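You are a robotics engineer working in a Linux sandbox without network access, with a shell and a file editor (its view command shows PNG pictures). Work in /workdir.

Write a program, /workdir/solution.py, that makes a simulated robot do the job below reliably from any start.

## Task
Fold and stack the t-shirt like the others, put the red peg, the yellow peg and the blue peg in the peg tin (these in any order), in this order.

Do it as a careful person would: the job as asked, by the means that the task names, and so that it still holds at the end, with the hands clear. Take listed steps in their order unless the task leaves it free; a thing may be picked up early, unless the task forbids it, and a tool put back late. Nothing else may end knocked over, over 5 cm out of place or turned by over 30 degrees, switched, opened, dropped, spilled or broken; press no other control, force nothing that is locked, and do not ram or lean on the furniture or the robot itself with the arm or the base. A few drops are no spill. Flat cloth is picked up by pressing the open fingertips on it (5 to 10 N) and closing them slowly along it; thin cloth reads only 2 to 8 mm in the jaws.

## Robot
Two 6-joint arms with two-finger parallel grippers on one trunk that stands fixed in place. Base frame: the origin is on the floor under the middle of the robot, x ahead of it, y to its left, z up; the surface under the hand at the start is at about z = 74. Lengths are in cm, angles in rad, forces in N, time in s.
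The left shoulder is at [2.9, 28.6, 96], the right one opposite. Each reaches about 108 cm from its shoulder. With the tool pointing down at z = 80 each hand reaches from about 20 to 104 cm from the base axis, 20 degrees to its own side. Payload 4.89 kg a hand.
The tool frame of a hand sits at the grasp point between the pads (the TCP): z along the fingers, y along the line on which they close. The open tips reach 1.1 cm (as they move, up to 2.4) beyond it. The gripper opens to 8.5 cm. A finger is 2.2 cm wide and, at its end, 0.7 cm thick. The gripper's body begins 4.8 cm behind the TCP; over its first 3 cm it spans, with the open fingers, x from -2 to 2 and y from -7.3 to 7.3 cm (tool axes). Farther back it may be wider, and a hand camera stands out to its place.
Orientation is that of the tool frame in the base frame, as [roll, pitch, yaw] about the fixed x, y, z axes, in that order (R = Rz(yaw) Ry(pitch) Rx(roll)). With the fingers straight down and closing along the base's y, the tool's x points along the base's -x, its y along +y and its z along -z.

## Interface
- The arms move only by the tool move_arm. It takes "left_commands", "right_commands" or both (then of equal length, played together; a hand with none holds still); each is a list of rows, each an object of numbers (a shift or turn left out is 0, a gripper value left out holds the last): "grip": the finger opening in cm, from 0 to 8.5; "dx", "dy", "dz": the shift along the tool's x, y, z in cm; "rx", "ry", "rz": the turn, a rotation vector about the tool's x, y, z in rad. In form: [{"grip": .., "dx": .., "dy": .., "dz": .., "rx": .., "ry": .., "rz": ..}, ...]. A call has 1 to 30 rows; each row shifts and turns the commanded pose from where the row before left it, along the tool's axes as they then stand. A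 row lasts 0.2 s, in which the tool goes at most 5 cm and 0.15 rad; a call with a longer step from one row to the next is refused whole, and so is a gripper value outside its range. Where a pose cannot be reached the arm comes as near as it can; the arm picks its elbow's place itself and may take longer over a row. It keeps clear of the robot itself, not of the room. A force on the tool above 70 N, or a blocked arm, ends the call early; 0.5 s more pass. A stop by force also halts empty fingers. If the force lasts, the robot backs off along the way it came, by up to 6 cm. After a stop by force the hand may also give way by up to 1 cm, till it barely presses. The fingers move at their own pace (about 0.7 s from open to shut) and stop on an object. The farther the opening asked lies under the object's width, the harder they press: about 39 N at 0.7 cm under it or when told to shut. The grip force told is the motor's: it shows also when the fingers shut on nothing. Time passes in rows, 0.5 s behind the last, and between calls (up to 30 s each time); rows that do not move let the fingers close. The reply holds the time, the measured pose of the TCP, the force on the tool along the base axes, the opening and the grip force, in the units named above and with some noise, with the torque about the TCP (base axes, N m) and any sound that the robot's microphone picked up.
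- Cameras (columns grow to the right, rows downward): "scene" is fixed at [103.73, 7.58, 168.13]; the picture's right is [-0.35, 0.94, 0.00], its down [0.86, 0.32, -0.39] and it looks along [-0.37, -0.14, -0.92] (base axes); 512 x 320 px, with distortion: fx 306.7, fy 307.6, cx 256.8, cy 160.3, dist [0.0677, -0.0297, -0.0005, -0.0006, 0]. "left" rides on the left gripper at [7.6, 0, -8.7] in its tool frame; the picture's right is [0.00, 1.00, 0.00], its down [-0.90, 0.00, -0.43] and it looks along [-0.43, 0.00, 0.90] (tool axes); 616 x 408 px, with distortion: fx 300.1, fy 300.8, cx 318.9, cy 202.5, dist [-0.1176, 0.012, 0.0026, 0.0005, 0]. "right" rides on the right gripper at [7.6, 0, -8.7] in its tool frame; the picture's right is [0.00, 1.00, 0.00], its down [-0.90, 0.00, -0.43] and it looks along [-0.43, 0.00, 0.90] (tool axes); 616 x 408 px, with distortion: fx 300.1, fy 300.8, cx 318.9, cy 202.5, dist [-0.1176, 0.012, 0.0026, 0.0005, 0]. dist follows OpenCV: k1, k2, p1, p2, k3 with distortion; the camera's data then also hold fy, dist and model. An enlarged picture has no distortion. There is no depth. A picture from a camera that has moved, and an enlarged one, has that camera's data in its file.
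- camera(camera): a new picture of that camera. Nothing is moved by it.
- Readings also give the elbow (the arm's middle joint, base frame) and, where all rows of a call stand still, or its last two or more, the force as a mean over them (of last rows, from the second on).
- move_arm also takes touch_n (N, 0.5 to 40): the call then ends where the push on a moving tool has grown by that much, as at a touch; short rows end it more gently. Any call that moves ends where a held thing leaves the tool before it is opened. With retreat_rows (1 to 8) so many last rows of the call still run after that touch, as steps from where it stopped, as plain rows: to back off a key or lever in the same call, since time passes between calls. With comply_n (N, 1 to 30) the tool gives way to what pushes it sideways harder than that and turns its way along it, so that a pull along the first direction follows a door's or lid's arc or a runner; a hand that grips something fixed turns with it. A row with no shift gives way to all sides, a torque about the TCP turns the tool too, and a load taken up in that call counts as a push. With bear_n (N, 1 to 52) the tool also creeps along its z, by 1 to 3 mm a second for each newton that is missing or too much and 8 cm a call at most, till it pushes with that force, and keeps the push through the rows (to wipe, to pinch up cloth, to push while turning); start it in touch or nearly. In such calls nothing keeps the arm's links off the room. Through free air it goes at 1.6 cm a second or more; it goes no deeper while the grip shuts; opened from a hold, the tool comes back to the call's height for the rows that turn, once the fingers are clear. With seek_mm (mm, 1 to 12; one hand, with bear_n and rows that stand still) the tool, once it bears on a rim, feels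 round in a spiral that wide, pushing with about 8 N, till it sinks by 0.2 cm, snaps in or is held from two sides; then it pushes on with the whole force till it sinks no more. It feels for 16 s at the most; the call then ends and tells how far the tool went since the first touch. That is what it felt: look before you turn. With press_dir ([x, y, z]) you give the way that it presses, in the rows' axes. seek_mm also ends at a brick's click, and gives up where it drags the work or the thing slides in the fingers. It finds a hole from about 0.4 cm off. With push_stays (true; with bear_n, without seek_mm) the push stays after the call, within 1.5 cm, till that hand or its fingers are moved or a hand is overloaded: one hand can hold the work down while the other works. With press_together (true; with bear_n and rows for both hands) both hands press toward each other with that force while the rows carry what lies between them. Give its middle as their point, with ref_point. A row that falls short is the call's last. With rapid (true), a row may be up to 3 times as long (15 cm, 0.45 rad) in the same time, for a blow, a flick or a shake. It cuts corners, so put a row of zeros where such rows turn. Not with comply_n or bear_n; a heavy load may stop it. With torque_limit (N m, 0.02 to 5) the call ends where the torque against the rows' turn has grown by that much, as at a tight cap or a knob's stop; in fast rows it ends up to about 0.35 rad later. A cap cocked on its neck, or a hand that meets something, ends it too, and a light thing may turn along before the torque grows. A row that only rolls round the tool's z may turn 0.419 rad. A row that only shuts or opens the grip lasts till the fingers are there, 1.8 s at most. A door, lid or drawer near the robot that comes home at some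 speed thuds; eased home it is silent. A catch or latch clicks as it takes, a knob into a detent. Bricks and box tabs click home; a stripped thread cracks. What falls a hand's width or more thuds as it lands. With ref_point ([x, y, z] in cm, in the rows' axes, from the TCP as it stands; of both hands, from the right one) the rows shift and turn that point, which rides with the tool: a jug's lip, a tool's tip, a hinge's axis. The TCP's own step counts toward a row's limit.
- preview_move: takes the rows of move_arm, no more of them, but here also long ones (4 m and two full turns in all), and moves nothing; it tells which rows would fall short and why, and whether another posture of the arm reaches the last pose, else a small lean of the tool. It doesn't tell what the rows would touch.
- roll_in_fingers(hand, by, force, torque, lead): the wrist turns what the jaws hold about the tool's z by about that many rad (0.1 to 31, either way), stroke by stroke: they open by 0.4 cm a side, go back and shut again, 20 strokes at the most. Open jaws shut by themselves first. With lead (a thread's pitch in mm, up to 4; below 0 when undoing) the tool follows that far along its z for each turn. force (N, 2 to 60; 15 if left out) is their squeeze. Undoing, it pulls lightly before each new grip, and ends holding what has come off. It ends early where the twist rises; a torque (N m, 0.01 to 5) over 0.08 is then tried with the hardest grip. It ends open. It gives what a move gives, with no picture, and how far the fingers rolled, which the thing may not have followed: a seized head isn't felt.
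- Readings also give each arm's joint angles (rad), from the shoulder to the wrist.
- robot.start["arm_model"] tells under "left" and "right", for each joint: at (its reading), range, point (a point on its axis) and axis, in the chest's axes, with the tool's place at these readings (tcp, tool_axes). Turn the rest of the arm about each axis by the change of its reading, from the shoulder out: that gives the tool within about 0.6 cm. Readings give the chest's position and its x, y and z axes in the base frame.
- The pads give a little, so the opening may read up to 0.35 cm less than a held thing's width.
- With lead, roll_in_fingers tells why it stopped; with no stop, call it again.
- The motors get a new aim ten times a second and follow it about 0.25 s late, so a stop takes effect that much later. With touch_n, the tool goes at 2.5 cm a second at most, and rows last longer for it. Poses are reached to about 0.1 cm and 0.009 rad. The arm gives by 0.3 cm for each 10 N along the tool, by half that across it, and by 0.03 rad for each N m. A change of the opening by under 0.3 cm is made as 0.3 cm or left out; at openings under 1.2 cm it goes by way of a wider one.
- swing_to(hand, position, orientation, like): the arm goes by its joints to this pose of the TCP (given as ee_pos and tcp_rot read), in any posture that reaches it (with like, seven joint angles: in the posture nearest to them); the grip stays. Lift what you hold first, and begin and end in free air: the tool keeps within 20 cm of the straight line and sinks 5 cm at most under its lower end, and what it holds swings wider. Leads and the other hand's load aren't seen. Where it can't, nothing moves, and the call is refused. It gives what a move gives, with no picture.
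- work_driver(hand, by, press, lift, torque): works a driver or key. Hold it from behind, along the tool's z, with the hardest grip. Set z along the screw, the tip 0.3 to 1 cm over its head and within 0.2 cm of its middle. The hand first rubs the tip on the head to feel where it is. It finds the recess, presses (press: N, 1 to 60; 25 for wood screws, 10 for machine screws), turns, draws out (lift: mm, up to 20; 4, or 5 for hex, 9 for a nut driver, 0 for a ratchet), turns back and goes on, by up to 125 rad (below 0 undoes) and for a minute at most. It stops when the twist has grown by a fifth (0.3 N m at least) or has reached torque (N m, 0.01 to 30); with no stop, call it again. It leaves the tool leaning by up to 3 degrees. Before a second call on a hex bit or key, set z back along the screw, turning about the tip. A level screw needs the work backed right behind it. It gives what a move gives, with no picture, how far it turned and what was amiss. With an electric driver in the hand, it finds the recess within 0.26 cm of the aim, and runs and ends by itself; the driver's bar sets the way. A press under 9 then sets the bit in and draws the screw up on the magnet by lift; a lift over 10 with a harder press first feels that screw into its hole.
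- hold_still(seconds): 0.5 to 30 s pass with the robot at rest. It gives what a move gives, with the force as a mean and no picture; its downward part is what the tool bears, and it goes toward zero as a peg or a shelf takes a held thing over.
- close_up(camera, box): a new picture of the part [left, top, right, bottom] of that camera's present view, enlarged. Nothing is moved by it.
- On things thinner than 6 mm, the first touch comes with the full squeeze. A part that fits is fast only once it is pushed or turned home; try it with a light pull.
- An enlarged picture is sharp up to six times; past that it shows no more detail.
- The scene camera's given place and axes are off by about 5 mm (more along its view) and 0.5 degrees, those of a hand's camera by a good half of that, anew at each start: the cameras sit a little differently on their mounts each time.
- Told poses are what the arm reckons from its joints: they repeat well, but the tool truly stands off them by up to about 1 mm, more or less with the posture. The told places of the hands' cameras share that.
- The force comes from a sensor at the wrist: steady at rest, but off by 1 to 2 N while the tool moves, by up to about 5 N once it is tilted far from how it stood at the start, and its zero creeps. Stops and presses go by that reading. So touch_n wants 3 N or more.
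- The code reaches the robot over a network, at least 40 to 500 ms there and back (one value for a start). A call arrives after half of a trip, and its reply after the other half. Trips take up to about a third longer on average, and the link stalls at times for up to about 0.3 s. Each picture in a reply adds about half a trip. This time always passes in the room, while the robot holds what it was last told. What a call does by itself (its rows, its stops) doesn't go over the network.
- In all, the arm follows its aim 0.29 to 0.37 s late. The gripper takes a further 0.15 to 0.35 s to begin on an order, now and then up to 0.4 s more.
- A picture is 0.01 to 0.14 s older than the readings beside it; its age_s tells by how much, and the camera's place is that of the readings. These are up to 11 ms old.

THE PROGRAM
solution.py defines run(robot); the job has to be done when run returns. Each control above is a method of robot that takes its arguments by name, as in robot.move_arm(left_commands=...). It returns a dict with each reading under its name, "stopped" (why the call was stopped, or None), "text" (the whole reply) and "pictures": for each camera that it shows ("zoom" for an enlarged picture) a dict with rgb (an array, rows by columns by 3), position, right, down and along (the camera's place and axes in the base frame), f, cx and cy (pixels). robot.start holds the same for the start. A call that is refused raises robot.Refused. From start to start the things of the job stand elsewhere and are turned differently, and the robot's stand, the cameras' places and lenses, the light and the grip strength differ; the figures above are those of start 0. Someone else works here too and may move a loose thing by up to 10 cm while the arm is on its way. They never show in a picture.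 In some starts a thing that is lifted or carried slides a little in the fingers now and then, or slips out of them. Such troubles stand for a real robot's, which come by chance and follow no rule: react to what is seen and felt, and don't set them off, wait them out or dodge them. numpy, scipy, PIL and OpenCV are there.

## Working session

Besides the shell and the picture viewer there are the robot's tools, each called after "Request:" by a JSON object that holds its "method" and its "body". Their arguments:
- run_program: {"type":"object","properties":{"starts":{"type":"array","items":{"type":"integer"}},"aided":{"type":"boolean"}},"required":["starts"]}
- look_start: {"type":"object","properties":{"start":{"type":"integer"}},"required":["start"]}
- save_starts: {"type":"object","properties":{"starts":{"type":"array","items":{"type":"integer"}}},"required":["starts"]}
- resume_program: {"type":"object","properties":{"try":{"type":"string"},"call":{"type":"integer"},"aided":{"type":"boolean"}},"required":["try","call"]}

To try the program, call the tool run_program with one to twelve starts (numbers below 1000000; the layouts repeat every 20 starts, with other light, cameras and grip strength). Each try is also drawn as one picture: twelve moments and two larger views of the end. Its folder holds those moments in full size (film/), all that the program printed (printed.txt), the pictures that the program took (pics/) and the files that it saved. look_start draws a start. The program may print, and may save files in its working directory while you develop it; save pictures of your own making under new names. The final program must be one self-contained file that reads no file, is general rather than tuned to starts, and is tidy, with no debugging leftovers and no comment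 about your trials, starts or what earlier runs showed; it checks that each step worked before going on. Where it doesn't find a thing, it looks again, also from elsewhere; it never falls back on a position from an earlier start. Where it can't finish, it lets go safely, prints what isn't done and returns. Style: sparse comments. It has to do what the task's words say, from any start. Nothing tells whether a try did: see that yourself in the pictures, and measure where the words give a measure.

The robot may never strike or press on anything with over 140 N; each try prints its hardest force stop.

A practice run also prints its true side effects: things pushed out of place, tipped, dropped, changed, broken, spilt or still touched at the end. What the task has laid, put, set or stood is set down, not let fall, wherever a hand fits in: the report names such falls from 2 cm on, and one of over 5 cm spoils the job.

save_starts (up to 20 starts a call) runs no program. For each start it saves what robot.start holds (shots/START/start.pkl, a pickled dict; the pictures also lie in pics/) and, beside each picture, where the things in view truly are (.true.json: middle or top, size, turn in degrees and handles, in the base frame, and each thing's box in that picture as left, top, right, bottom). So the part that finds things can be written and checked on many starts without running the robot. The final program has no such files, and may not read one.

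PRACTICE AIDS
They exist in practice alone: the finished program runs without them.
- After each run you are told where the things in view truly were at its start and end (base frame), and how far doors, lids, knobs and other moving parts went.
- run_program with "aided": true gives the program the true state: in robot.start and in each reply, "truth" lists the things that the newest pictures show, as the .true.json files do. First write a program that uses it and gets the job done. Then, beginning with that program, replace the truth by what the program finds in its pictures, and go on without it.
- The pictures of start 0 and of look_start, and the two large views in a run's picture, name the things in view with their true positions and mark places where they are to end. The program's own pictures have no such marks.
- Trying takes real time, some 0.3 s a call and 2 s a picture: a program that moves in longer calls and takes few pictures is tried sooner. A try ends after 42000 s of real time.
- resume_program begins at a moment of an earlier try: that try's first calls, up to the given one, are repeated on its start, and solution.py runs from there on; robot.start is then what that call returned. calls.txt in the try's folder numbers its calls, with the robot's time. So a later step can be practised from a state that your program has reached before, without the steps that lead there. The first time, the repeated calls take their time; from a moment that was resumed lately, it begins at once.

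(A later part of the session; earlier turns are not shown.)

```bash
cd /workdir && cat src/d_cloth.py
```

```text
X, Y = np.array([1.0, 0.0]), np.array([0.0, 1.0])
PRESS = 7.0
TIP_GAP, TIP_INSET, HEM_GAP = 3.5, 1.8, 3.0
P = dict(fold_deep=1.5, half=0.35, up_gap=4.0, up_bite=2.9, pick_gap=4.5, pick_bite=2.8, pick_in=1.8, stretch=0.5)


class Slipped(Exception):
    pass


class Untidy(Exception):
    pass


class Laundry(Workplace):
    """The work on the t-shirt."""

    def __init__(self, robot):
        super().__init__(robot)
        self.lays_left = 26

    def see_shirt(self, at=None):
        at = np.array([self.far - 22, self.middle]) if at is None else at
        views = []
        for _ in range(3):
            self.travel({h: leaning(h, at + (-5.0, 16.0 * SIDE[h]), 125, 0.0) for h in HANDS})
            views += [self.arms.look(h) for h in HANDS]
            cloth = Cloth.find(Grid(at, np.array([42, 50]), 0.25), views)
            if cloth is None:
                at = self.search("the t-shirt", lambda v: Cloth.find(self.whole(), v)).centre
                views = []
            elif len(cloth.unseen) > 30:
                at = at + 12 * unit(cloth.unseen.mean(0) - at)
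            else:
                break
        if cloth is None:
            raise GiveUp("the t-shirt cannot be made out")
        note("cloth", round(cloth.area), round(cloth.print_area, 1), cloth.centre, cloth=cloth)
        return cloth

    def holding(self):
        return [h for h in HANDS if 0.06 < self.arms.gap(h) < 2.2]

    def carry(self, *legs):
        if not self.arms.move(*legs):
            raise Slipped

    def pinch(self, spots, gap, turn=0.0, follow=0.0, top=TABLE, tilts=None):
        """Pinches the cloth at a place for each hand, closing along the way given with it.
        With follow, the finger on that way's side stays where it is, so the cloth isn't pulled."""
        down = {h: level(h, xy, top + 0.7 - shortfall(gap), closing(h, way, turn), 0.6, (tilts or {}).get(h, 0.0))
                for h, (xy, way) in spots.items()}
        if any(p is None for p in down.values()):
            raise GiveUp("the t-shirt is out of reach")
        note("pinch", down)
        self.travel({h: raised(p, 7) for h, p in down.items()}, gap, [{**down, "step": 3.5}])
        shut = {h: shifted(p, follow * gap / 2 * spots[h][1]) for h, p in down.items()}
        self.arms.move({**down, "rows": 4}, {**shut, "grip": 0.0}, {**shut, "rows": 2 if follow else 1}, bear_n=PRESS)
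        for h in spots:
            self.arms.bearing(h, PRESS)
        if any(h not in self.holding() for h in spots):
            self.release(spots)
            raise Slipped

    def release(self, hands, opening=3.6):
        here = {h: self.arms.aim[h] for h in hands}
        clear = {h: backed(p, 4) for h, p in here.items()}
        self.arms.move({**here, "grip": opening}, clear,
                       {h: leaning(h, p[:2], p[2] + 9, p[3], 0.5 * p[4:]) for h, p in clear.items()})

    def trail(self, hand, length):
        """Lifts the shirt by what the hand holds and lays it out across the site; gives its two ends."""
        start = np.array([self.far - 9, self.middle + 23 * SIDE[hand]])
        end = np.array([self.far - 28, self.middle - 21 * SIDE[hand]])
        p = self.arms.aim[hand]
        yaw = closing(hand, perp(end - start))
        path = [leaning(hand, start + t * (end - start), TABLE + z, yaw)
                for t, z in ((0, length), (0.42, length - 15), (0.86, 4), (1, 1.2))]
        self.carry({hand: leaning(hand, p[:2], TABLE + 0.7 * length, p[3]), "step": 6}, {hand: path[0], "step": 6},
                   {hand: path[0], "rows": 2})
        self.carry(*({hand: p, "step": 5.5} for p in path[1:]))
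        self.release([hand])
        return start, end

    def lay(self, left, right, gap, path, line=Y, stretch=False):
        """Lifts the shirt by two places and draws it down along a path of (x, y, height) for the hands' middle."""
        across = unit(left - right)
        turn = wrap(angle(line) - angle(across))
        self.pinch({"left": (left, perp(across)), "right": (right, perp(across))}, gap, turn)
        span = dist(*(self.arms.aim[h][:2] for h in HANDS))
        yaws = {h: self.arms.aim[h][3] + turn for h in HANDS}
        yaws = {h: y + wrap(2 * (angle(line) - y)) / 2 for h, y in yaws.items()}

        def both(point, span, step):
            return {**{h: leaning(h, point[:2] + SIDE[h] * span / 2 * line, TABLE + point[2], yaws[h]) for h in HANDS},
                    "step": step}

        path = np.array(path, float)
        up = {h: leaning(h, p[:2], TABLE + 0.55 * path[0, 2], p[3]) for h, p in self.arms.aim.items()}
        self.carry({**up, "step": 6}, both(path[0], span, 6), {**both(path[0], span, 4.5), "rows": 2})
        if stretch and span < 45:
            free = self.arms.move(both(path[0], 47, 0.5), touch_n=3.5)
            if len(self.holding()) < 2:
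                raise Slipped
            span = max(dist(*(self.arms.aim[h][:2] for h in HANDS)) - (0 if free else 1.5), span)
            note("span", span, free)
        self.carry(*(both(point, span, 4.2) for point in path[0 if stretch else 1:]))
        return [path[-1, :2] + SIDE[h] * span / 2 * line for h in HANDS]

    def unpinch(self, way):
        """Opens the fingers on the table, so that one of them strokes the pinched pleat out along way."""
        low = {h: raised(self.arms.aim[h], -0.6) for h in HANDS}
        wide = {h: shifted(p, HEM_GAP / 2 * way) for h, p in low.items()}
        self.arms.move({**low, "rows": 3}, {**wide, "grip": HEM_GAP + 0.3}, wide, bear_n=4)
        for h in HANDS:
            self.arms.bearing(h, 4)
        self.arms.move({h: raised(self.arms.aim[h], 12) for h in HANDS})

    def lay_by_tips(self, a, b, inset):
        a, b = sorted((tip - inset * way for tip, way in (a, b)), key=lambda xy: -xy[1])
        path = [(self.far + dx, self.middle, z) for dx, z in ((1, 35), (-31, 5), (-35, 1.2))]
        ends = self.lay(a, b, TIP_GAP, path, stretch=True)
        self.release(HANDS)
        return ends

    def hem_spots(self, hem):
        a, b, up = hem
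        return [corner + 1.5 * unit(other - corner) + (0.8 + HEM_GAP / 2) * up for corner, other in ((a, b), (b, a))]

    def lay_by_hem(self, left, right):
        """Draws the shirt in over the table's edge, so that it ends smooth with its collar near."""
        path = [(self.far - 1.5 - back, self.middle, z) for back, z in ((38, 44), (47, 42), (46, 31), (6, 4), (0, 1.0))]
        self.lay(left, right, HEM_GAP, path)
        self.unpinch(X)

    def turn_over(self, left, right):
        """Lays the hem down end-on, so that the hands can change corners."""
        path = [(self.far - 19, self.middle + dy, z) for dy, z in ((14, 42), (8, 22), (-4, 5), (-10, 1.0))]
        near, far = self.lay(left, right, HEM_GAP, path, -X)
        self.unpinch(-Y)
        cloth = self.see_shirt()
        hem = cloth.hem() or (cloth.extreme(X - Y, far, 4)[0], cloth.extreme(-X - Y, near, 4)[0], Y)
        self.lay_by_hem(*sorted(self.hem_spots(hem), key=lambda xy: -xy[0]))

    def put_down(self):
        """Lets go of what the hands hold, low over the table and well in from its edge."""
        held, aim = self.holding(), self.arms.aim
        note("put down", held)
        if any(aim[h][2] > TABLE + 8 for h in held):
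            over = {h: leaning(h, (self.far - 14, self.middle + 10 * SIDE[h]), TABLE + 25, aim[h][3]) for h in held}
            self.arms.move({h: over.get(h, self.rest(h)) for h in HANDS})
            self.arms.move({h: raised(p, -23) for h, p in over.items()})
        shut = [h for h in HANDS if self.arms.gap(h) < 2.2]
        if shut:
            self.release(shut)

    def recover(self):
        """After a slip: lays out what one hand still holds and gives its ends, or else just lets go."""
        held = self.holding()
        if len(held) == 1 and self.arms.aim[held[0]][2] > TABLE + 8:
            self.arms.move({OTHER[held[0]]: self.rest(OTHER[held[0]]), "step": 9})
            try:
                return self.trail(held[0], 52)
            except Slipped:
                pass
        self.put_down()
        return None

    def spread(self, at):
        """Works the shirt out until it lies smooth on its face, collar near; gives its frame and outline.
        Hung twice by a far tip, it shows a sleeve and the opposite hem corner; laid by these and then by the
        sleeves, it shows its hem."""
        stage, ends, leeway, inset = 0, None, 0, TIP_INSET
        while self.lays_left > 0:
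            self.lays_left -= 1
            cloth, at, self.heap = self.see_shirt(at), None, None
            hem = cloth.hem()
            try:
                if hem and abs(unit(hem[0] - hem[1])[1]) > 0.35:
                    shirt, misfit, sleeve = cloth.fit_shirt(hem)
                    note("fit", shirt, misfit, sleeve)
                    placed = dist(shirt.centre, (self.far, self.middle)) < 5 and shirt.axis[0] < -0.97
                    face_up = cloth.print_area > 3
                    if placed and not face_up and misfit < min(1.9 + 0.3 * leeway, 2.6) and sleeve > 25 - 15 * leeway:
                        return shirt, cloth
                    spots = sorted(self.hem_spots(hem), key=lambda xy: -xy[1])
                    if placed and face_up:
                        self.turn_over(*spots)
                    else:
                        self.lay_by_hem(*spots)
                    stage, ends, leeway = 0, None, leeway + (placed and not face_up and misfit < 3)
                elif stage < 2:
                    tip, way = cloth.farthest(ends[1] if stage else cloth.centre)
                    hand = self.handiest(tip, (self.far - 9, self.middle - 23))
                    self.pinch({hand: (tip - inset * way, perp(way))}, TIP_GAP)
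                    stage, ends = stage + 1, self.trail(hand, 52 if stage else 46)
                elif stage == 2:
                    first = cloth.extreme(ends[1] - ends[0], ends[1])
                    stage, ends = 3, self.lay_by_tips(first, cloth.farthest(first[0]), inset)
                else:
                    tip = cloth.extreme(X)
                    end = max((cloth.extreme(SIDE[h] * Y, xy, 6) for h, xy in zip(HANDS, ends)),
                              key=lambda e: dist(e[0], tip[0]))
                    stage, ends = (stage + 1) % 7, self.lay_by_tips(tip, end, inset)
                inset = TIP_INSET
            except Slipped:
                ends = self.recover()
                stage, inset = 2 if ends else 0, min(inset + 0.7, 4.5)
        raise GiveUp("the t-shirt cannot be spread out")

    def fold_over(self, edges, way, gap, inset, top, tilts):
        """Takes places on an edge, each given with a point of its fold line, over that line along way."""
        try:
            self.pinch({h: (xy + (inset + gap / 2) * way, way) for h, (xy, _) in edges.items()}, gap, follow=1.0, tilts=tilts)
        except Slipped:
            return
        legs = []
        for t, rise in ((0.2, 0.36), (0.5, 0.66), (1.0, 0.86), (1.5, 0.62), (1.8, 0.3), (2.0, 0.0)):
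            leg = {"step": 3.0}
            for h, (_, line) in edges.items():
                p = self.arms.aim[h]
                radius = max((line - p[:2]) @ way, 1.5)
                z = TABLE + rise * radius + (0.4 + 0.3 * t) * top + 1.1 * abs(math.sin(p[4:] @ heading(p[3])))
                leg[h] = leaning(h, p[:2] + t * radius * way, z, p[3], p[4:] - 0.4 * t * way)
            legs.append(leg)
        back = {h: raised(self.arms.aim[h], 0.8) for h in edges}
        if not self.arms.move(*legs):
            self.arms.move(min(back, legs[-1], key=lambda leg: sum(dist(leg[h][:2], self.arms.aim[h][:2]) for h in edges)))
        self.release(edges, 2.4)

    def flap(self, shirt, cloth, side):
        """By hand, the hem corner and the sleeve tip that lie beyond this side's fold line, with that line."""
        half, out = self.size[1] / 2 - P["half"], side * perp(shirt.axis)
        along, across = shirt.local(cloth.edge).T
        own = "left" if out[1] > 0 else "right"
        edges = {}
        corner, sleeve = (cloth.tip(side * across - 5 * np.maximum(np.abs(along - u) - within, 0))[0]
                          for u, within in ((1.8, 1.0), (30, 11)))
        if side * shirt.local(corner)[1] > half + 1.2:
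            edges[own] = shirt.at(1.8, shirt.local(corner)[1]), shirt.at(0, (half - P["fold_deep"]) * side)
        if side * shirt.local(sleeve)[1] > half + 2.2:
            edges[OTHER[own]] = sleeve - 0.8 * out, shirt.at(0, half * side)
        return edges, -out, {OTHER[own]: 0.15}

    def fold_sides(self, shirt, cloth):
        for attempt in range(6):
            flaps = [f for f in (self.flap(shirt, cloth, side) for side in (1, -1)) if f[0]]
            if not flaps:
                break
            edges, way, tilts = flaps[0]
            self.fold_over(edges, way, 3.2, -0.6 if attempt < 2 else 0.0, 1.2, tilts)
            cloth = self.see_shirt()
            local = shirt.local(cloth.points)
            rows = [local[np.abs(local[:, 0] - u) < 0.5, 1] for u in range(2, 38, 3)]
            note("folded side", local.min(0), local.max(0), np.array([r.max(initial=0) for r in rows]), np.array([r.min(initial=0) for r in rows]))
        strip = cloth.box(shirt.axis)
        note("strip", strip)
        note("peek", strip.centre, 28)
        if abs(strip.width - self.size[1]) > 2.6 or strip.length < 38:
            raise Untidy
        return strip, cloth

    def fold_up(self, strip, cloth):
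        """Folds the hem up to the shoulders."""
        crease, bundle = strip.length / 2 - self.size[0] + 0.5, strip
        along, across = strip.local(cloth.points).T
        hem = across[along < 4.5 - strip.length / 2]
        lanes = {"left": min(hem.min() + 1.4, -6.0), "right": max(hem.max() - 1.4, 6.0)}
        for _ in range(3):
            along, across = strip.local(cloth.points).T
            ends = {h: np.percentile([along[np.abs(across - t * lane) < 0.3].min(initial=crease)
                                      for t in np.linspace(0, 1, 9)], 65) for h, lane in lanes.items()}
            edges = {h: (strip.at(end, lanes[h]), strip.at(crease)) for h, end in ends.items() if end < crease - 5}
            if not edges:
                break
            self.fold_over(edges, strip.axis, P["up_gap"], P["up_bite"] - P["up_gap"], 2.2, {h: 0.1 for h in HANDS})
            cloth = self.see_shirt()
            bundle = cloth.box(strip.axis)
        note("bundle", bundle, cloth.bulge(bundle))
        note("peek", bundle.centre, 20)
        if np.abs(self.size - (bundle.length, bundle.width)).max() > 2.8:
            raise Untidy
        return bundle

    def stack(self, bundle):
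        """Lifts the bundle by the corners of its crease and lays it on the pile, collar first and face up."""
        span, gap = min(bundle.width, self.size[1]) - 2 * P["pick_in"], P["pick_gap"]
        turn = wrap(angle(self.pile.axis) - angle(-bundle.axis))
        for attempt in range(3):
            try:
                along = P["pick_bite"] - gap / 2 - bundle.length / 2
                self.pinch({h: (bundle.at(along, -SIDE[h] * span / 2), bundle.axis) for h in HANDS}, gap, turn, 1.0)
                break
            except Slipped:
                if attempt == 2:
                    raise
                bundle = self.see_shirt().box(bundle.axis)
        base, length = dict(self.arms.aim), self.size[0] - 0.5
        path = [{h: leaning(h, self.pile.at(1.6 - length / 2 + along, SIDE[h] * (span + P["stretch"]) / 2), self.pile.top + height,
                            base[h][3] + turn, lean * self.pile.axis) for h in HANDS}
                for along, height, lean in ((length + 1.5, length + 2, 0.0), (length + 0.5, length - 2, 0.0),
                                            (6, 5.5, 0.56), (0, 2.3, 0.8))]
        self.carry({**{h: raised(p, 4) for h, p in base.items()}, "step": 2.5},
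                   {**{h: pose(p[:2] + 0.6 * length * bundle.axis, path[0][h][2], p[3]) for h, p in base.items()}, "step": 4},
                   {**path[0], "step": 3.5}, {**path[0], "rows": 3})
        note("peek")
        self.carry(*({**p, "step": 3} for p in path[1:]))
        self.release(HANDS, 2.6)

    def is_neat(self):
        view = self.peer("right", self.pile.centre, 34)
        cloth = Cloth.find(Grid(self.pile.centre, 28, 0.2), [view], self.pile.top + 1)
        if cloth is None:
            return False
        box, local = cloth.box(self.pile.axis), self.pile.local(cloth.points)
        edges = np.abs([local.max(0) - self.size / 2, local.min(0) + self.size / 2])
        note("stacked", local.min(0), local.max(0), box, cloth.bulge(box), cloth.area / box.length / box.width, cloth.print_area,
             box.local(cloth.print.mean(0)) if len(cloth.print) else None, cloth=cloth)
        note("peek", self.pile.centre, 22)
        note("around", self)
        if P.pop("redo", 0):
            return False
        return (edges.max() < 2.5 and np.abs(self.size - (box.length, box.width)).max() < 2.4 and cloth.bulge(box) < 1.7
                and cloth.print_area > 12 and abs(box.local(cloth.print.mean(0))[1]) < 2.2)

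    def take_off_pile(self):
        for _ in range(3):
            try:
                self.pinch({"right": (self.pile.at(-6.0), self.pile.axis)}, 5.0, top=self.pile.top + 0.5)
                self.trail("right", 40)
                return
            except Slipped:
                self.put_down()
                if dist(self.see_shirt(self.pile.centre).centre, self.pile.centre) > 12:
                    return
        raise GiveUp("the t-shirt is not folded neatly")

    def do_shirt(self):
        self.clear_site()
        at = self.heap.centre
        for attempt in range(3):
            try:
                bundle = self.fold_up(*self.fold_sides(*self.spread(at)))
                self.draw_pile(bundle)
                self.stack(bundle)
            except (Slipped, Untidy):
                note("failed")
                self.put_down()
                self.return_pile()
            else:
                neat = self.is_neat()
                self.return_pile()
                if neat:
                    return
                if attempt == 2 or self.lays_left < 7 or P.get("once"):
                    break
                self.take_off_pile()
            at = None
        raise GiveUp("the t-shirt is not folded and stacked neatly")


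def run(robot):
    job = Laundry(robot)
    try:
        job.survey()
        steps = [[job.do_shirt, job.return_pile], [job.fill_tin]]
    except (GiveUp, robot.Refused) as reason:
        print("Nothing is done:", reason)
        steps = []
    for step in itertools.chain(*steps):
        try:
            step()
        except (GiveUp, robot.Refused) as reason:
            print("Not done:", reason)
            job.put_down()
    job.travel({})
```

Request:
{"method": "run_program", "body": {"starts": [0,11,13,15,17,19], "aided": true}}

```text
start 0: the program ran to its end; ended at 641 s after 327 calls; force stops 0; side effects: none; picture: runs/015_start0/film.png
truly, at the start (base frame, cm): green t-shirt middle [72.2, -33.0, 77.0], its own corners (two of the hem, then the upper outer ends) [[68.6, -32.3, 74.1], [68.8, -26.4, 74.2], [67.4, -30.3, 76.3], [75.6, -32.5, 74.1]], the middle of its top edge [74.8, -26.2, 74.3], 21% lying open; red peg middle [75.1, -6.9, 74.8], turned 78.0 degrees; tin top [94.8, -2.8, 74.4], turned -119.0 degrees; yellow peg middle [73.4, 22.4, 74.8], turned 138.0 degrees; blue peg middle [76.9, 2.7, 74.8], turned -19.0 degrees
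truly, at the end (base frame, cm): green t-shirt middle [70.2, -58.8, 79.7], its own corners (two of the hem, then the upper outer ends) [[77.1, -54.2, 79.7], [77.1, -63.9, 79.5], [75.2, -65.3, 80.1], [73.7, -63.0, 80.2]], the middle of its top edge [81.6, -59.5, 78.3], 28% lying open; red peg middle [92.9, -5.5, 75.2], turned -29.0 degrees; tin top [94.8, -2.8, 74.4], turned -119.0 degrees; yellow peg middle [95.7, -0.6, 75.2], turned 155.0 degrees; blue peg middle [94.3, -2.9, 75.2], turned -30.0 degrees; folded blue t-shirt middle [71.6, -58.1, 77.1], turned -87.0 degrees

start 11: the program ran to its end; ended at 655 s after 298 calls; force stops 0; side effects: wl tee is still touched; picture: runs/015_start11/film.png
truly, at the start (base frame, cm): green t-shirt middle [72.2, -31.1, 77.0], its own corners (two of the hem, then the upper outer ends) [[68.9, -29.4, 74.1], [70.7, -23.8, 74.2], [68.3, -27.3, 76.3], [75.6, -31.5, 74.1]], the middle of its top edge [76.4, -25.2, 74.3], 21% lying open; red peg middle [87.7, -11.1, 74.8], turned -36.0 degrees; tin top [87.8, 14.9, 74.4], turned -119.0 degrees; yellow peg middle [64.4, 5.5, 74.8], turned 170.0 degrees; blue peg middle [73.3, 10.8, 74.8], turned -177.0 degrees; folded blue t-shirt middle [66.3, -54.4, 77.1], turned -84.0 degrees; peg tin middle [87.8, 14.9, 76.2], turned -119.0 degrees; folded yellow t-shirt middle [67.6, -54.7, 75.0], turned -86.0 degrees
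truly, at the end (base frame, cm): green t-shirt middle [65.2, -0.9, 74.9], its own corners (two of the hem, then the upper outer ends) [[85.1, 1.5, 75.8], [86.1, -3.9, 75.8], [54.2, -0.6, 75.2], [53.0, -2.1, 76.1]], the middle of its top edge [46.0, -0.9, 74.2], 50% lying open; red peg middle [93.2, -22.0, 74.8], turned 0.0 degrees; tin top [96.4, 14.0, 74.4], turned -120.0 degrees; yellow peg middle [93.4, 29.0, 74.8], turned -179.0 degrees; blue peg middle [73.7, 29.9, 74.8], turned -180.0 degrees; peg tin middle [96.4, 14.0, 76.2], turned -120.0 degrees
stopped by dev limit

start 13: the program ran to its end; ended at 489 s after 218 calls; force stops 0; side effects: none; picture: runs/015_start13/film.png
truly, at the start (base frame, cm): green t-shirt middle [81.9, -17.5, 77.0], its own corners (two of the hem, then the upper outer ends) [[78.2, -17.8, 74.1], [76.8, -12.1, 74.2], [76.5, -16.2, 76.3], [85.0, -16.2, 74.1]], the middle of its top edge [82.5, -10.3, 74.3], 21% lying open; red peg middle [74.8, 37.5, 74.8], turned -175.0 degrees; tin top [88.1, 22.0, 74.4], turned -82.0 degrees; yellow peg middle [55.0, 19.7, 74.8], turned 160.0 degrees; blue peg middle [68.0, 19.4, 74.8], turned 95.0 degrees; folded blue t-shirt middle [74.5, -48.5, 77.1], turned -100.0 degrees; peg tin middle [88.1, 22.0, 76.2], turned -82.0 degrees
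truly, at the end (base frame, cm): green t-shirt middle [69.2, -5.8, 76.6], its own corners (two of the hem, then the upper outer ends) [[60.0, -7.0, 74.1], [60.2, -10.8, 75.1], [69.2, -7.3, 75.4], [66.5, -5.4, 74.1]], the middle of its top edge [72.6, -12.3, 74.3], 18% lying open; red peg middle [88.3, 17.2, 75.2], turned -175.0 degrees; tin top [88.3, 21.2, 74.4], turned -85.0 degrees; yellow peg middle [87.8, 24.7, 75.2], turned -174.0 degrees; blue peg middle [88.2, 21.0, 75.2], turned -174.0 degrees
Not done: the pile is not back in its place

start 15: the program ran to its end; ended at 623 s after 326 calls; force stops 2, the hardest at 78 N; side effects: wl pile was pushed out of place; picture: runs/015_start15/film.png
truly, at the start (base frame, cm): green t-shirt middle [74.0, -28.1, 77.0], its own corners (two of the hem, then the upper outer ends) [[70.7, -26.5, 74.1], [72.4, -20.8, 74.2], [70.1, -24.3, 76.3], [77.4, -28.5, 74.1]], the middle of its top edge [78.2, -22.2, 74.3], 21% lying open; red peg middle [67.2, 14.7, 74.8], turned -67.0 degrees; tin top [91.7, 3.2, 74.4], turned -84.0 degrees; yellow peg middle [75.5, 9.6, 74.8], turned 33.0 degrees; blue peg middle [83.4, 24.4, 74.8], turned -150.0 degrees
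truly, at the end (base frame, cm): green t-shirt middle [81.1, -53.0, 79.6], its own corners (two of the hem, then the upper outer ends) [[84.5, -45.6, 80.1], [89.0, -57.8, 80.3], [87.3, -53.7, 79.2], [86.2, -53.8, 78.7]], the middle of its top edge [91.9, -48.1, 78.7], 29% lying open; red peg middle [91.8, 0.0, 75.2], turned 5.0 degrees; tin top [91.8, 3.2, 74.4], turned -85.0 degrees; yellow peg middle [91.5, 6.4, 75.2], turned 5.0 degrees; blue peg middle [91.1, 3.2, 75.2], turned -175.0 degrees
Not done: the pile is not back in its place
Not done: the pile is not back in its place

start 17: the program ran to its end; ended at 486 s after 249 calls; force stops 0; side effects: none; picture: runs/015_start17/film.png
truly, at the start (base frame, cm): green t-shirt middle [80.2, -29.1, 77.0], its own corners (two of the hem, then the upper outer ends) [[76.6, -28.5, 74.1], [76.6, -22.6, 74.2], [75.3, -26.6, 76.3], [83.6, -28.6, 74.1]], the middle of its top edge [82.5, -22.3, 74.3], 21% lying open; red peg middle [72.7, 17.3, 74.8], turned -33.0 degrees; tin top [89.6, 14.0, 74.4], turned -52.0 degrees; yellow peg middle [65.4, -1.9, 74.8], turned 120.0 degrees; blue peg middle [50.6, 17.2, 74.8], turned -6.0 degrees; peg tin middle [89.6, 14.0, 76.2], turned -52.0 degrees
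truly, at the end (base frame, cm): green t-shirt middle [69.5, -59.1, 79.8], its own corners (two of the hem, then the upper outer ends) [[76.5, -50.5, 79.4], [75.5, -64.3, 79.4], [76.1, -64.9, 79.6], [75.7, -56.9, 78.9]], the middle of its top edge [80.5, -58.9, 78.3], 27% lying open; red peg middle [91.6, 10.7, 75.2], turned 39.0 degrees; tin top [89.9, 13.6, 74.4], turned -50.0 degrees; yellow peg middle [87.7, 15.7, 75.2], turned -141.0 degrees; blue peg middle [89.7, 13.2, 75.2], turned 40.0 degrees; folded blue t-shirt middle [70.1, -57.9, 77.1], turned -88.0 degrees

start 19: the program ran to its end; ended at 669 s after 302 calls; force stops 0; side effects: wl pile was pushed out of place; picture: runs/015_start19/film.png
truly, at the start (base frame, cm): green t-shirt middle [84.1, -26.4, 77.0], its own corners (two of the hem, then the upper outer ends) [[80.8, -24.9, 74.1], [82.5, -19.2, 74.2], [80.1, -22.7, 76.3], [87.5, -26.8, 74.1]], the middle of its top edge [88.3, -20.5, 74.2], 21% lying open; red peg middle [92.1, 0.4, 74.8], turned 173.0 degrees; tin top [93.4, 18.8, 74.4], turned -99.0 degrees; yellow peg middle [57.3, 5.0, 74.8], turned -132.0 degrees; blue peg middle [64.5, 17.5, 74.8], turned -125.0 degrees; peg tin middle [93.4, 18.8, 76.2], turned -99.0 degrees
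truly, at the end (base frame, cm): green t-shirt middle [65.8, -25.4, 79.7], its own corners (two of the hem, then the upper outer ends) [[71.7, -22.5, 80.1], [74.0, -31.5, 79.9], [69.8, -22.2, 80.3], [69.0, -15.8, 78.3]], the middle of its top edge [76.8, -23.7, 78.3], 29% lying open; red peg middle [79.9, 32.4, 74.8], turned -180.0 degrees; tin top [94.8, 27.1, 74.4], turned -100.0 degrees; yellow peg middle [57.8, 32.4, 74.8], turned -180.0 degrees; blue peg middle [69.0, 30.4, 74.8], turned 180.0 degrees; folded blue t-shirt middle [67.7, -25.1, 77.1], turned -81.0 degrees; folded yellow t-shirt middle [68.7, -24.5, 75.0], turned -83.0 degrees
stopped by dev limit
```

```bash
cd /workdir && for s in 0 11 13 15 17 19; do echo "== $s"; grep -E "^(fit|put down|strip|bundle|stacked|pushed|failed|FAULT|Traceback|span)" runs/015_start$s/log.txt; tail -2 runs/015_start$s/log.txt | cut -c1-200; done
```

```text
== 0
span 40.76 False
span 39.66 False
span 47.00 True
span 42.73 False
fit Box(77.5,0.3 -177deg 0.0x0.0 top 74.0) 6.61 25.19
fit Box(83.1,-0.9 177deg 0.0x0.0 top 74.0) 1.27 49.56
fit Box(85.2,-0.6 -179deg 0.0x0.0 top 74.0) 1.16 35.75
strip Box(65.7,-1.5 -177deg 40.3x18.7 top 74.0)
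bundle Box(56.0,-1.9 -178deg 23.1x19.1 top 74.0) 0.30
stacked [-11.9 -10.4] [11.8 10.9] Box(67.8,-26.3 6deg 23.7x21.4 top 74.0) 0.40 0.92 35.12 [-0.8  0.8] map14
pushed Box(70.6,-59.1 6deg 21.9x18.1 top 78.0) Box(70.4,-58.4 4deg 24.3x21.6 top 78.0)
span 47.00 True
span 47.00 True
fit Box(77.2,-0.5 -179deg 0.0x0.0 top 74.0) 7.05 37.94
fit Box(82.2,0.1 -179deg 0.0x0.0 top 74.0) 1.10 45.88
strip Box(62.5,-0.9 -180deg 43.0x17.8 top 74.0)
bundle Box(51.5,-0.6 -180deg 22.0x18.2 top 74.0) 0.50
stacked [-11.5 -11. ] [11.7  9.6] Box(68.2,-26.2 -2deg 23.1x19.7 top 74.0) 0.45 0.92 35.04 [-2.5  0.2] map24
pushed Box(71.2,-59.0 2deg 21.8x18.1 top 78.0) Box(71.3,-59.0 -1deg 23.6x20.1 top 78.0)
inside {red:[92.6 -5.5] yellow:[95.4 -0.5] blue:[94.  -2.8]}
  #327 t=641.2 r=8 move 7 {left:[48.0 45.0 112.0|0.00|0.00 0.00] right:[48.0 -56.0 112.0|0.00|0.00 0.00]} l(e=0.3 g=8.53 F=[-1  0  1]) r(e=0.1 g=8.53 F=[1 0 0])
== 11
span 47.00 True
span 41.80 False
fit Box(78.9,-0.7 174deg 0.0x0.0 top 74.0) 6.20 45.38
fit Box(83.0,-0.4 180deg 0.0x0.0 top 74.0) 1.23 45.81
strip Box(63.4,-0.9 180deg 43.8x17.2 top 74.0)
bundle Box(52.4,-1.0 177deg 24.1x17.5 top 74.0) 0.24
stacked [-11.5 -11.4] [12.7 10. ] Box(63.1,-28.4 8deg 24.1x21.3 top 74.0) 1.52 0.88 37.92 [-0.5  2.3] map10
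pushed Box(66.2,-54.6 7deg 22.0x18.1 top 78.0) Box(66.8,-54.3 8deg 24.7x21.7 top 78.0)
span 32.88 False
span 38.40 False
fit Box(59.4,17.3 -101deg 0.0x0.0 top 74.0) 3.10 0.00
span 47.00 True
span 39.82 False
span 47.00 True
span 47.00 True
fit Box(77.1,0.0 177deg 0.0x0.0 top 74.0) 7.39 28.12
fit Box(83.7,0.4 -180deg 0.0x0.0 top 74.0) 1.32 36.00
fit Box(85.8,-0.5 -176deg 0.0x0.0 top 74.0) 0.78 48.06
  #297 t=650.4 r=110 move 7 {left:[83.1 12.7 74.5|0.06|0.00 0.00] right:[53.0 15.2 74.7|0.06|0.15 0.01]} l(e=0.3 g=0.45 F=[0 0 7]) r(e=0.5 g=0.38 F=[ 1 -1  7])
  #298 t=654.6 r=184 move 12 {left:[83.7 1.5 75.2|0.06|0.09 0.34] right:[54.1 -1.3 75.4|0.06|0.10 0.81]} l(e=0.3 g=0.45 F=[0 1 1]) r(e=0.3 g=0.38 F=[-1  0  0])
== 13
span 47.00 True
span 38.44 False
fit Box(76.9,-3.9 155deg 0.0x0.0 top 74.0) 6.66 0.00
fit Box(81.7,0.1 -180deg 0.0x0.0 top 74.0) 0.85 21.94
fit Box(83.5,-0.4 180deg 0.0x0.0 top 74.0) 1.89 25.94
strip Box(64.1,-1.1 180deg 39.2x16.8 top 74.0)
bundle Box(55.0,-1.5 180deg 21.5x17.0 top 74.0) 0.50
FAULT ['stack', 0, 0.6, ['left']]
failed
put down ['right']
pushed Box(76.9,-31.3 -10deg 21.8x18.0 top 77.9) Box(75.8,-30.2 -6deg 21.3x17.6 top 77.9)
pushed Box(77.0,-30.8 -10deg 21.8x18.0 top 77.9) Box(77.0,-30.6 -5deg 21.3x17.6 top 77.9)
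put down []
pushed Box(74.0,-48.4 -10deg 21.8x18.0 top 77.9) Box(73.7,-47.7 -9deg 21.3x17.7 top 77.9)
inside {red:[88.2 16.6] yellow:[87.4 24.3] blue:[88.2 20.5]}
  #218 t=489.2 r=5 move 5 {left:[48.0 45.0 112.0|0.00|0.00 0.00] right:[48.0 -56.0 112.0|0.00|0.00 0.00]} l(e=0.3 g=8.52 F=[ 0 -1  0]) r(e=0.2 g=8.52 F=[0 0 0])
== 15
span 47.00 True
fit Box(82.1,-1.4 171deg 0.0x0.0 top 74.0) 7.00 30.69
fit Box(87.1,-0.1 -179deg 0.0x0.0 top 74.0) 1.12 38.81
strip Box(67.6,-1.4 -180deg 43.2x18.2 top 74.0)
bundle Box(56.5,-1.2 -176deg 22.3x18.6 top 74.0) 0.33
FAULT ['stack', 0, 0.75, ['left', 'right']]
failed
put down []
pushed Box(78.0,-55.7 27deg 22.0x18.1 top 78.1) Box(76.6,-46.0 -84deg 38.4x23.3 top 78.1)
put down []
put down []
span 42.16 False
span 41.56 False
fit Box(80.5,3.0 -178deg 0.0x0.0 top 74.0) 8.68 23.12
fit Box(86.6,0.3 178deg 0.0x0.0 top 74.0) 0.92 57.12
strip Box(67.4,0.4 177deg 41.8x18.1 top 74.0)
bundle Box(57.3,1.0 178deg 22.5x18.3 top 74.0) 0.36
stacked [-12.9 -10.5] [11.1  9.6] Box(66.9,-25.7 16deg 23.8x19.6 top 74.0) 0.28 0.92 36.36 [-1.6  0.3] map21
pushed Box(82.1,-53.6 19deg 22.0x18.3 top 78.1) Box(81.7,-52.9 22deg 24.2x20.2 top 78.1)
put down []
put down []
inside {red:[91.8 -0. ] yellow:[91.8  6.4] blue:[91.6  3.1]}
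  #326 t=622.9 r=11 move 6 {left:[48.0 45.0 112.0|0.00|0.00 0.00] right:[48.0 -56.0 112.0|0.00|0.00 0.00]} l(e=0.1 g=8.53 F=[0 0 0]) r(e=0.1 g=8.53 F=[0 0 0])
== 17
span 47.00 True
fit Box(77.6,-0.6 -174deg 0.0x0.0 top 74.0) 7.01 31.56
fit Box(83.4,-0.5 176deg 0.0x0.0 top 74.0) 1.03 20.88
fit Box(83.5,-0.1 -175deg 0.0x0.0 top 74.0) 0.67 31.69
FAULT ['fold_sides', 0, 0.35, ['left']]
strip Box(64.2,-3.1 -177deg 41.9x17.3 top 74.0)
FAULT ['fold_up', 0, 0.25, ['left']]
bundle Box(54.3,-2.7 -179deg 21.9x19.4 top 74.0) 2.12
stacked [-11.  -10.5] [11.3  8.7] Box(68.4,-26.4 -0deg 21.6x19.2 top 74.0) 0.80 0.92 36.20 [-1.9  0.4] map13
pushed Box(70.2,-58.7 3deg 21.4x17.7 top 78.1) Box(70.2,-59.2 0deg 22.5x19.5 top 78.1)
inside {red:[91.7 10.5] yellow:[87.7 15.3] blue:[89.6 12.8]}
  #249 t=486.4 r=6 move 5 {left:[48.0 45.0 112.0|0.00|0.00 0.00] right:[48.0 -56.0 112.0|0.00|0.00 0.00]} l(e=0.3 g=8.53 F=[0 0 0]) r(e=0.2 g=8.53 F=[0 1 0])
== 19
span 45.30 False
fit Box(82.7,0.7 -178deg 0.0x0.0 top 74.0) 7.61 36.00
FAULT ['lay_by_hem', 0, 0.3, ['right']]
span 47.00 True
span 41.11 False
fit Box(83.0,-0.3 -177deg 0.0x0.0 top 74.0) 7.15 35.31
fit Box(88.6,0.5 179deg 0.0x0.0 top 74.0) 1.86 30.75
fit Box(90.5,-0.8 -179deg 0.0x0.0 top 74.0) 0.67 34.06
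strip Box(70.9,-2.6 -180deg 41.8x19.2 top 74.0)
bundle Box(61.5,-2.6 -180deg 23.5x19.8 top 74.0) 0.50
stacked [-11.7 -12.8] [13.4 11.9] Box(67.7,-29.1 7deg 25.2x24.6 top 74.0) 0.96 0.84 37.20 [-2.   2.7] map16
pushed Box(69.4,-46.4 8deg 22.0x18.1 top 77.9) Box(70.3,-46.0 7deg 25.8x23.8 top 77.9)
pushed Box(84.1,-44.2 8deg 22.0x18.1 top 77.9) Box(83.8,-44.2 10deg 25.3x24.4 top 77.9)
span 47.00 True
fit Box(82.1,0.1 -177deg 0.0x0.0 top 74.0) 7.85 36.94
fit Box(88.3,-0.8 178deg 0.0x0.0 top 74.0) 0.73 25.81
strip Box(69.0,0.1 180deg 42.0x18.2 top 74.0)
bundle Box(58.8,0.1 180deg 22.0x18.8 top 74.0) 0.62
  #301 t=666.8 r=138 move 14 {left:[56.5 -19.3 80.2|-1.38|0.79 0.15] right:[59.5 -34.7 80.2|1.76|0.79 0.15]} l(e=0.3 g=0.57 F=[0 0 1]) r(e=0.2 g=0.53 F=[ 0  1 -1])
  #302 t=669.2 r=108 move 6 {left:[53.7 -19.8 92.0|-1.38|0.39 0.08] right:[56.6 -35.2 92.0|1.76|0.39 0.08]} l(e=0.3 g=2.56 F=[0 0 0]) r(e=0.2 g=2.65 F=[ 0  0 -1])
```

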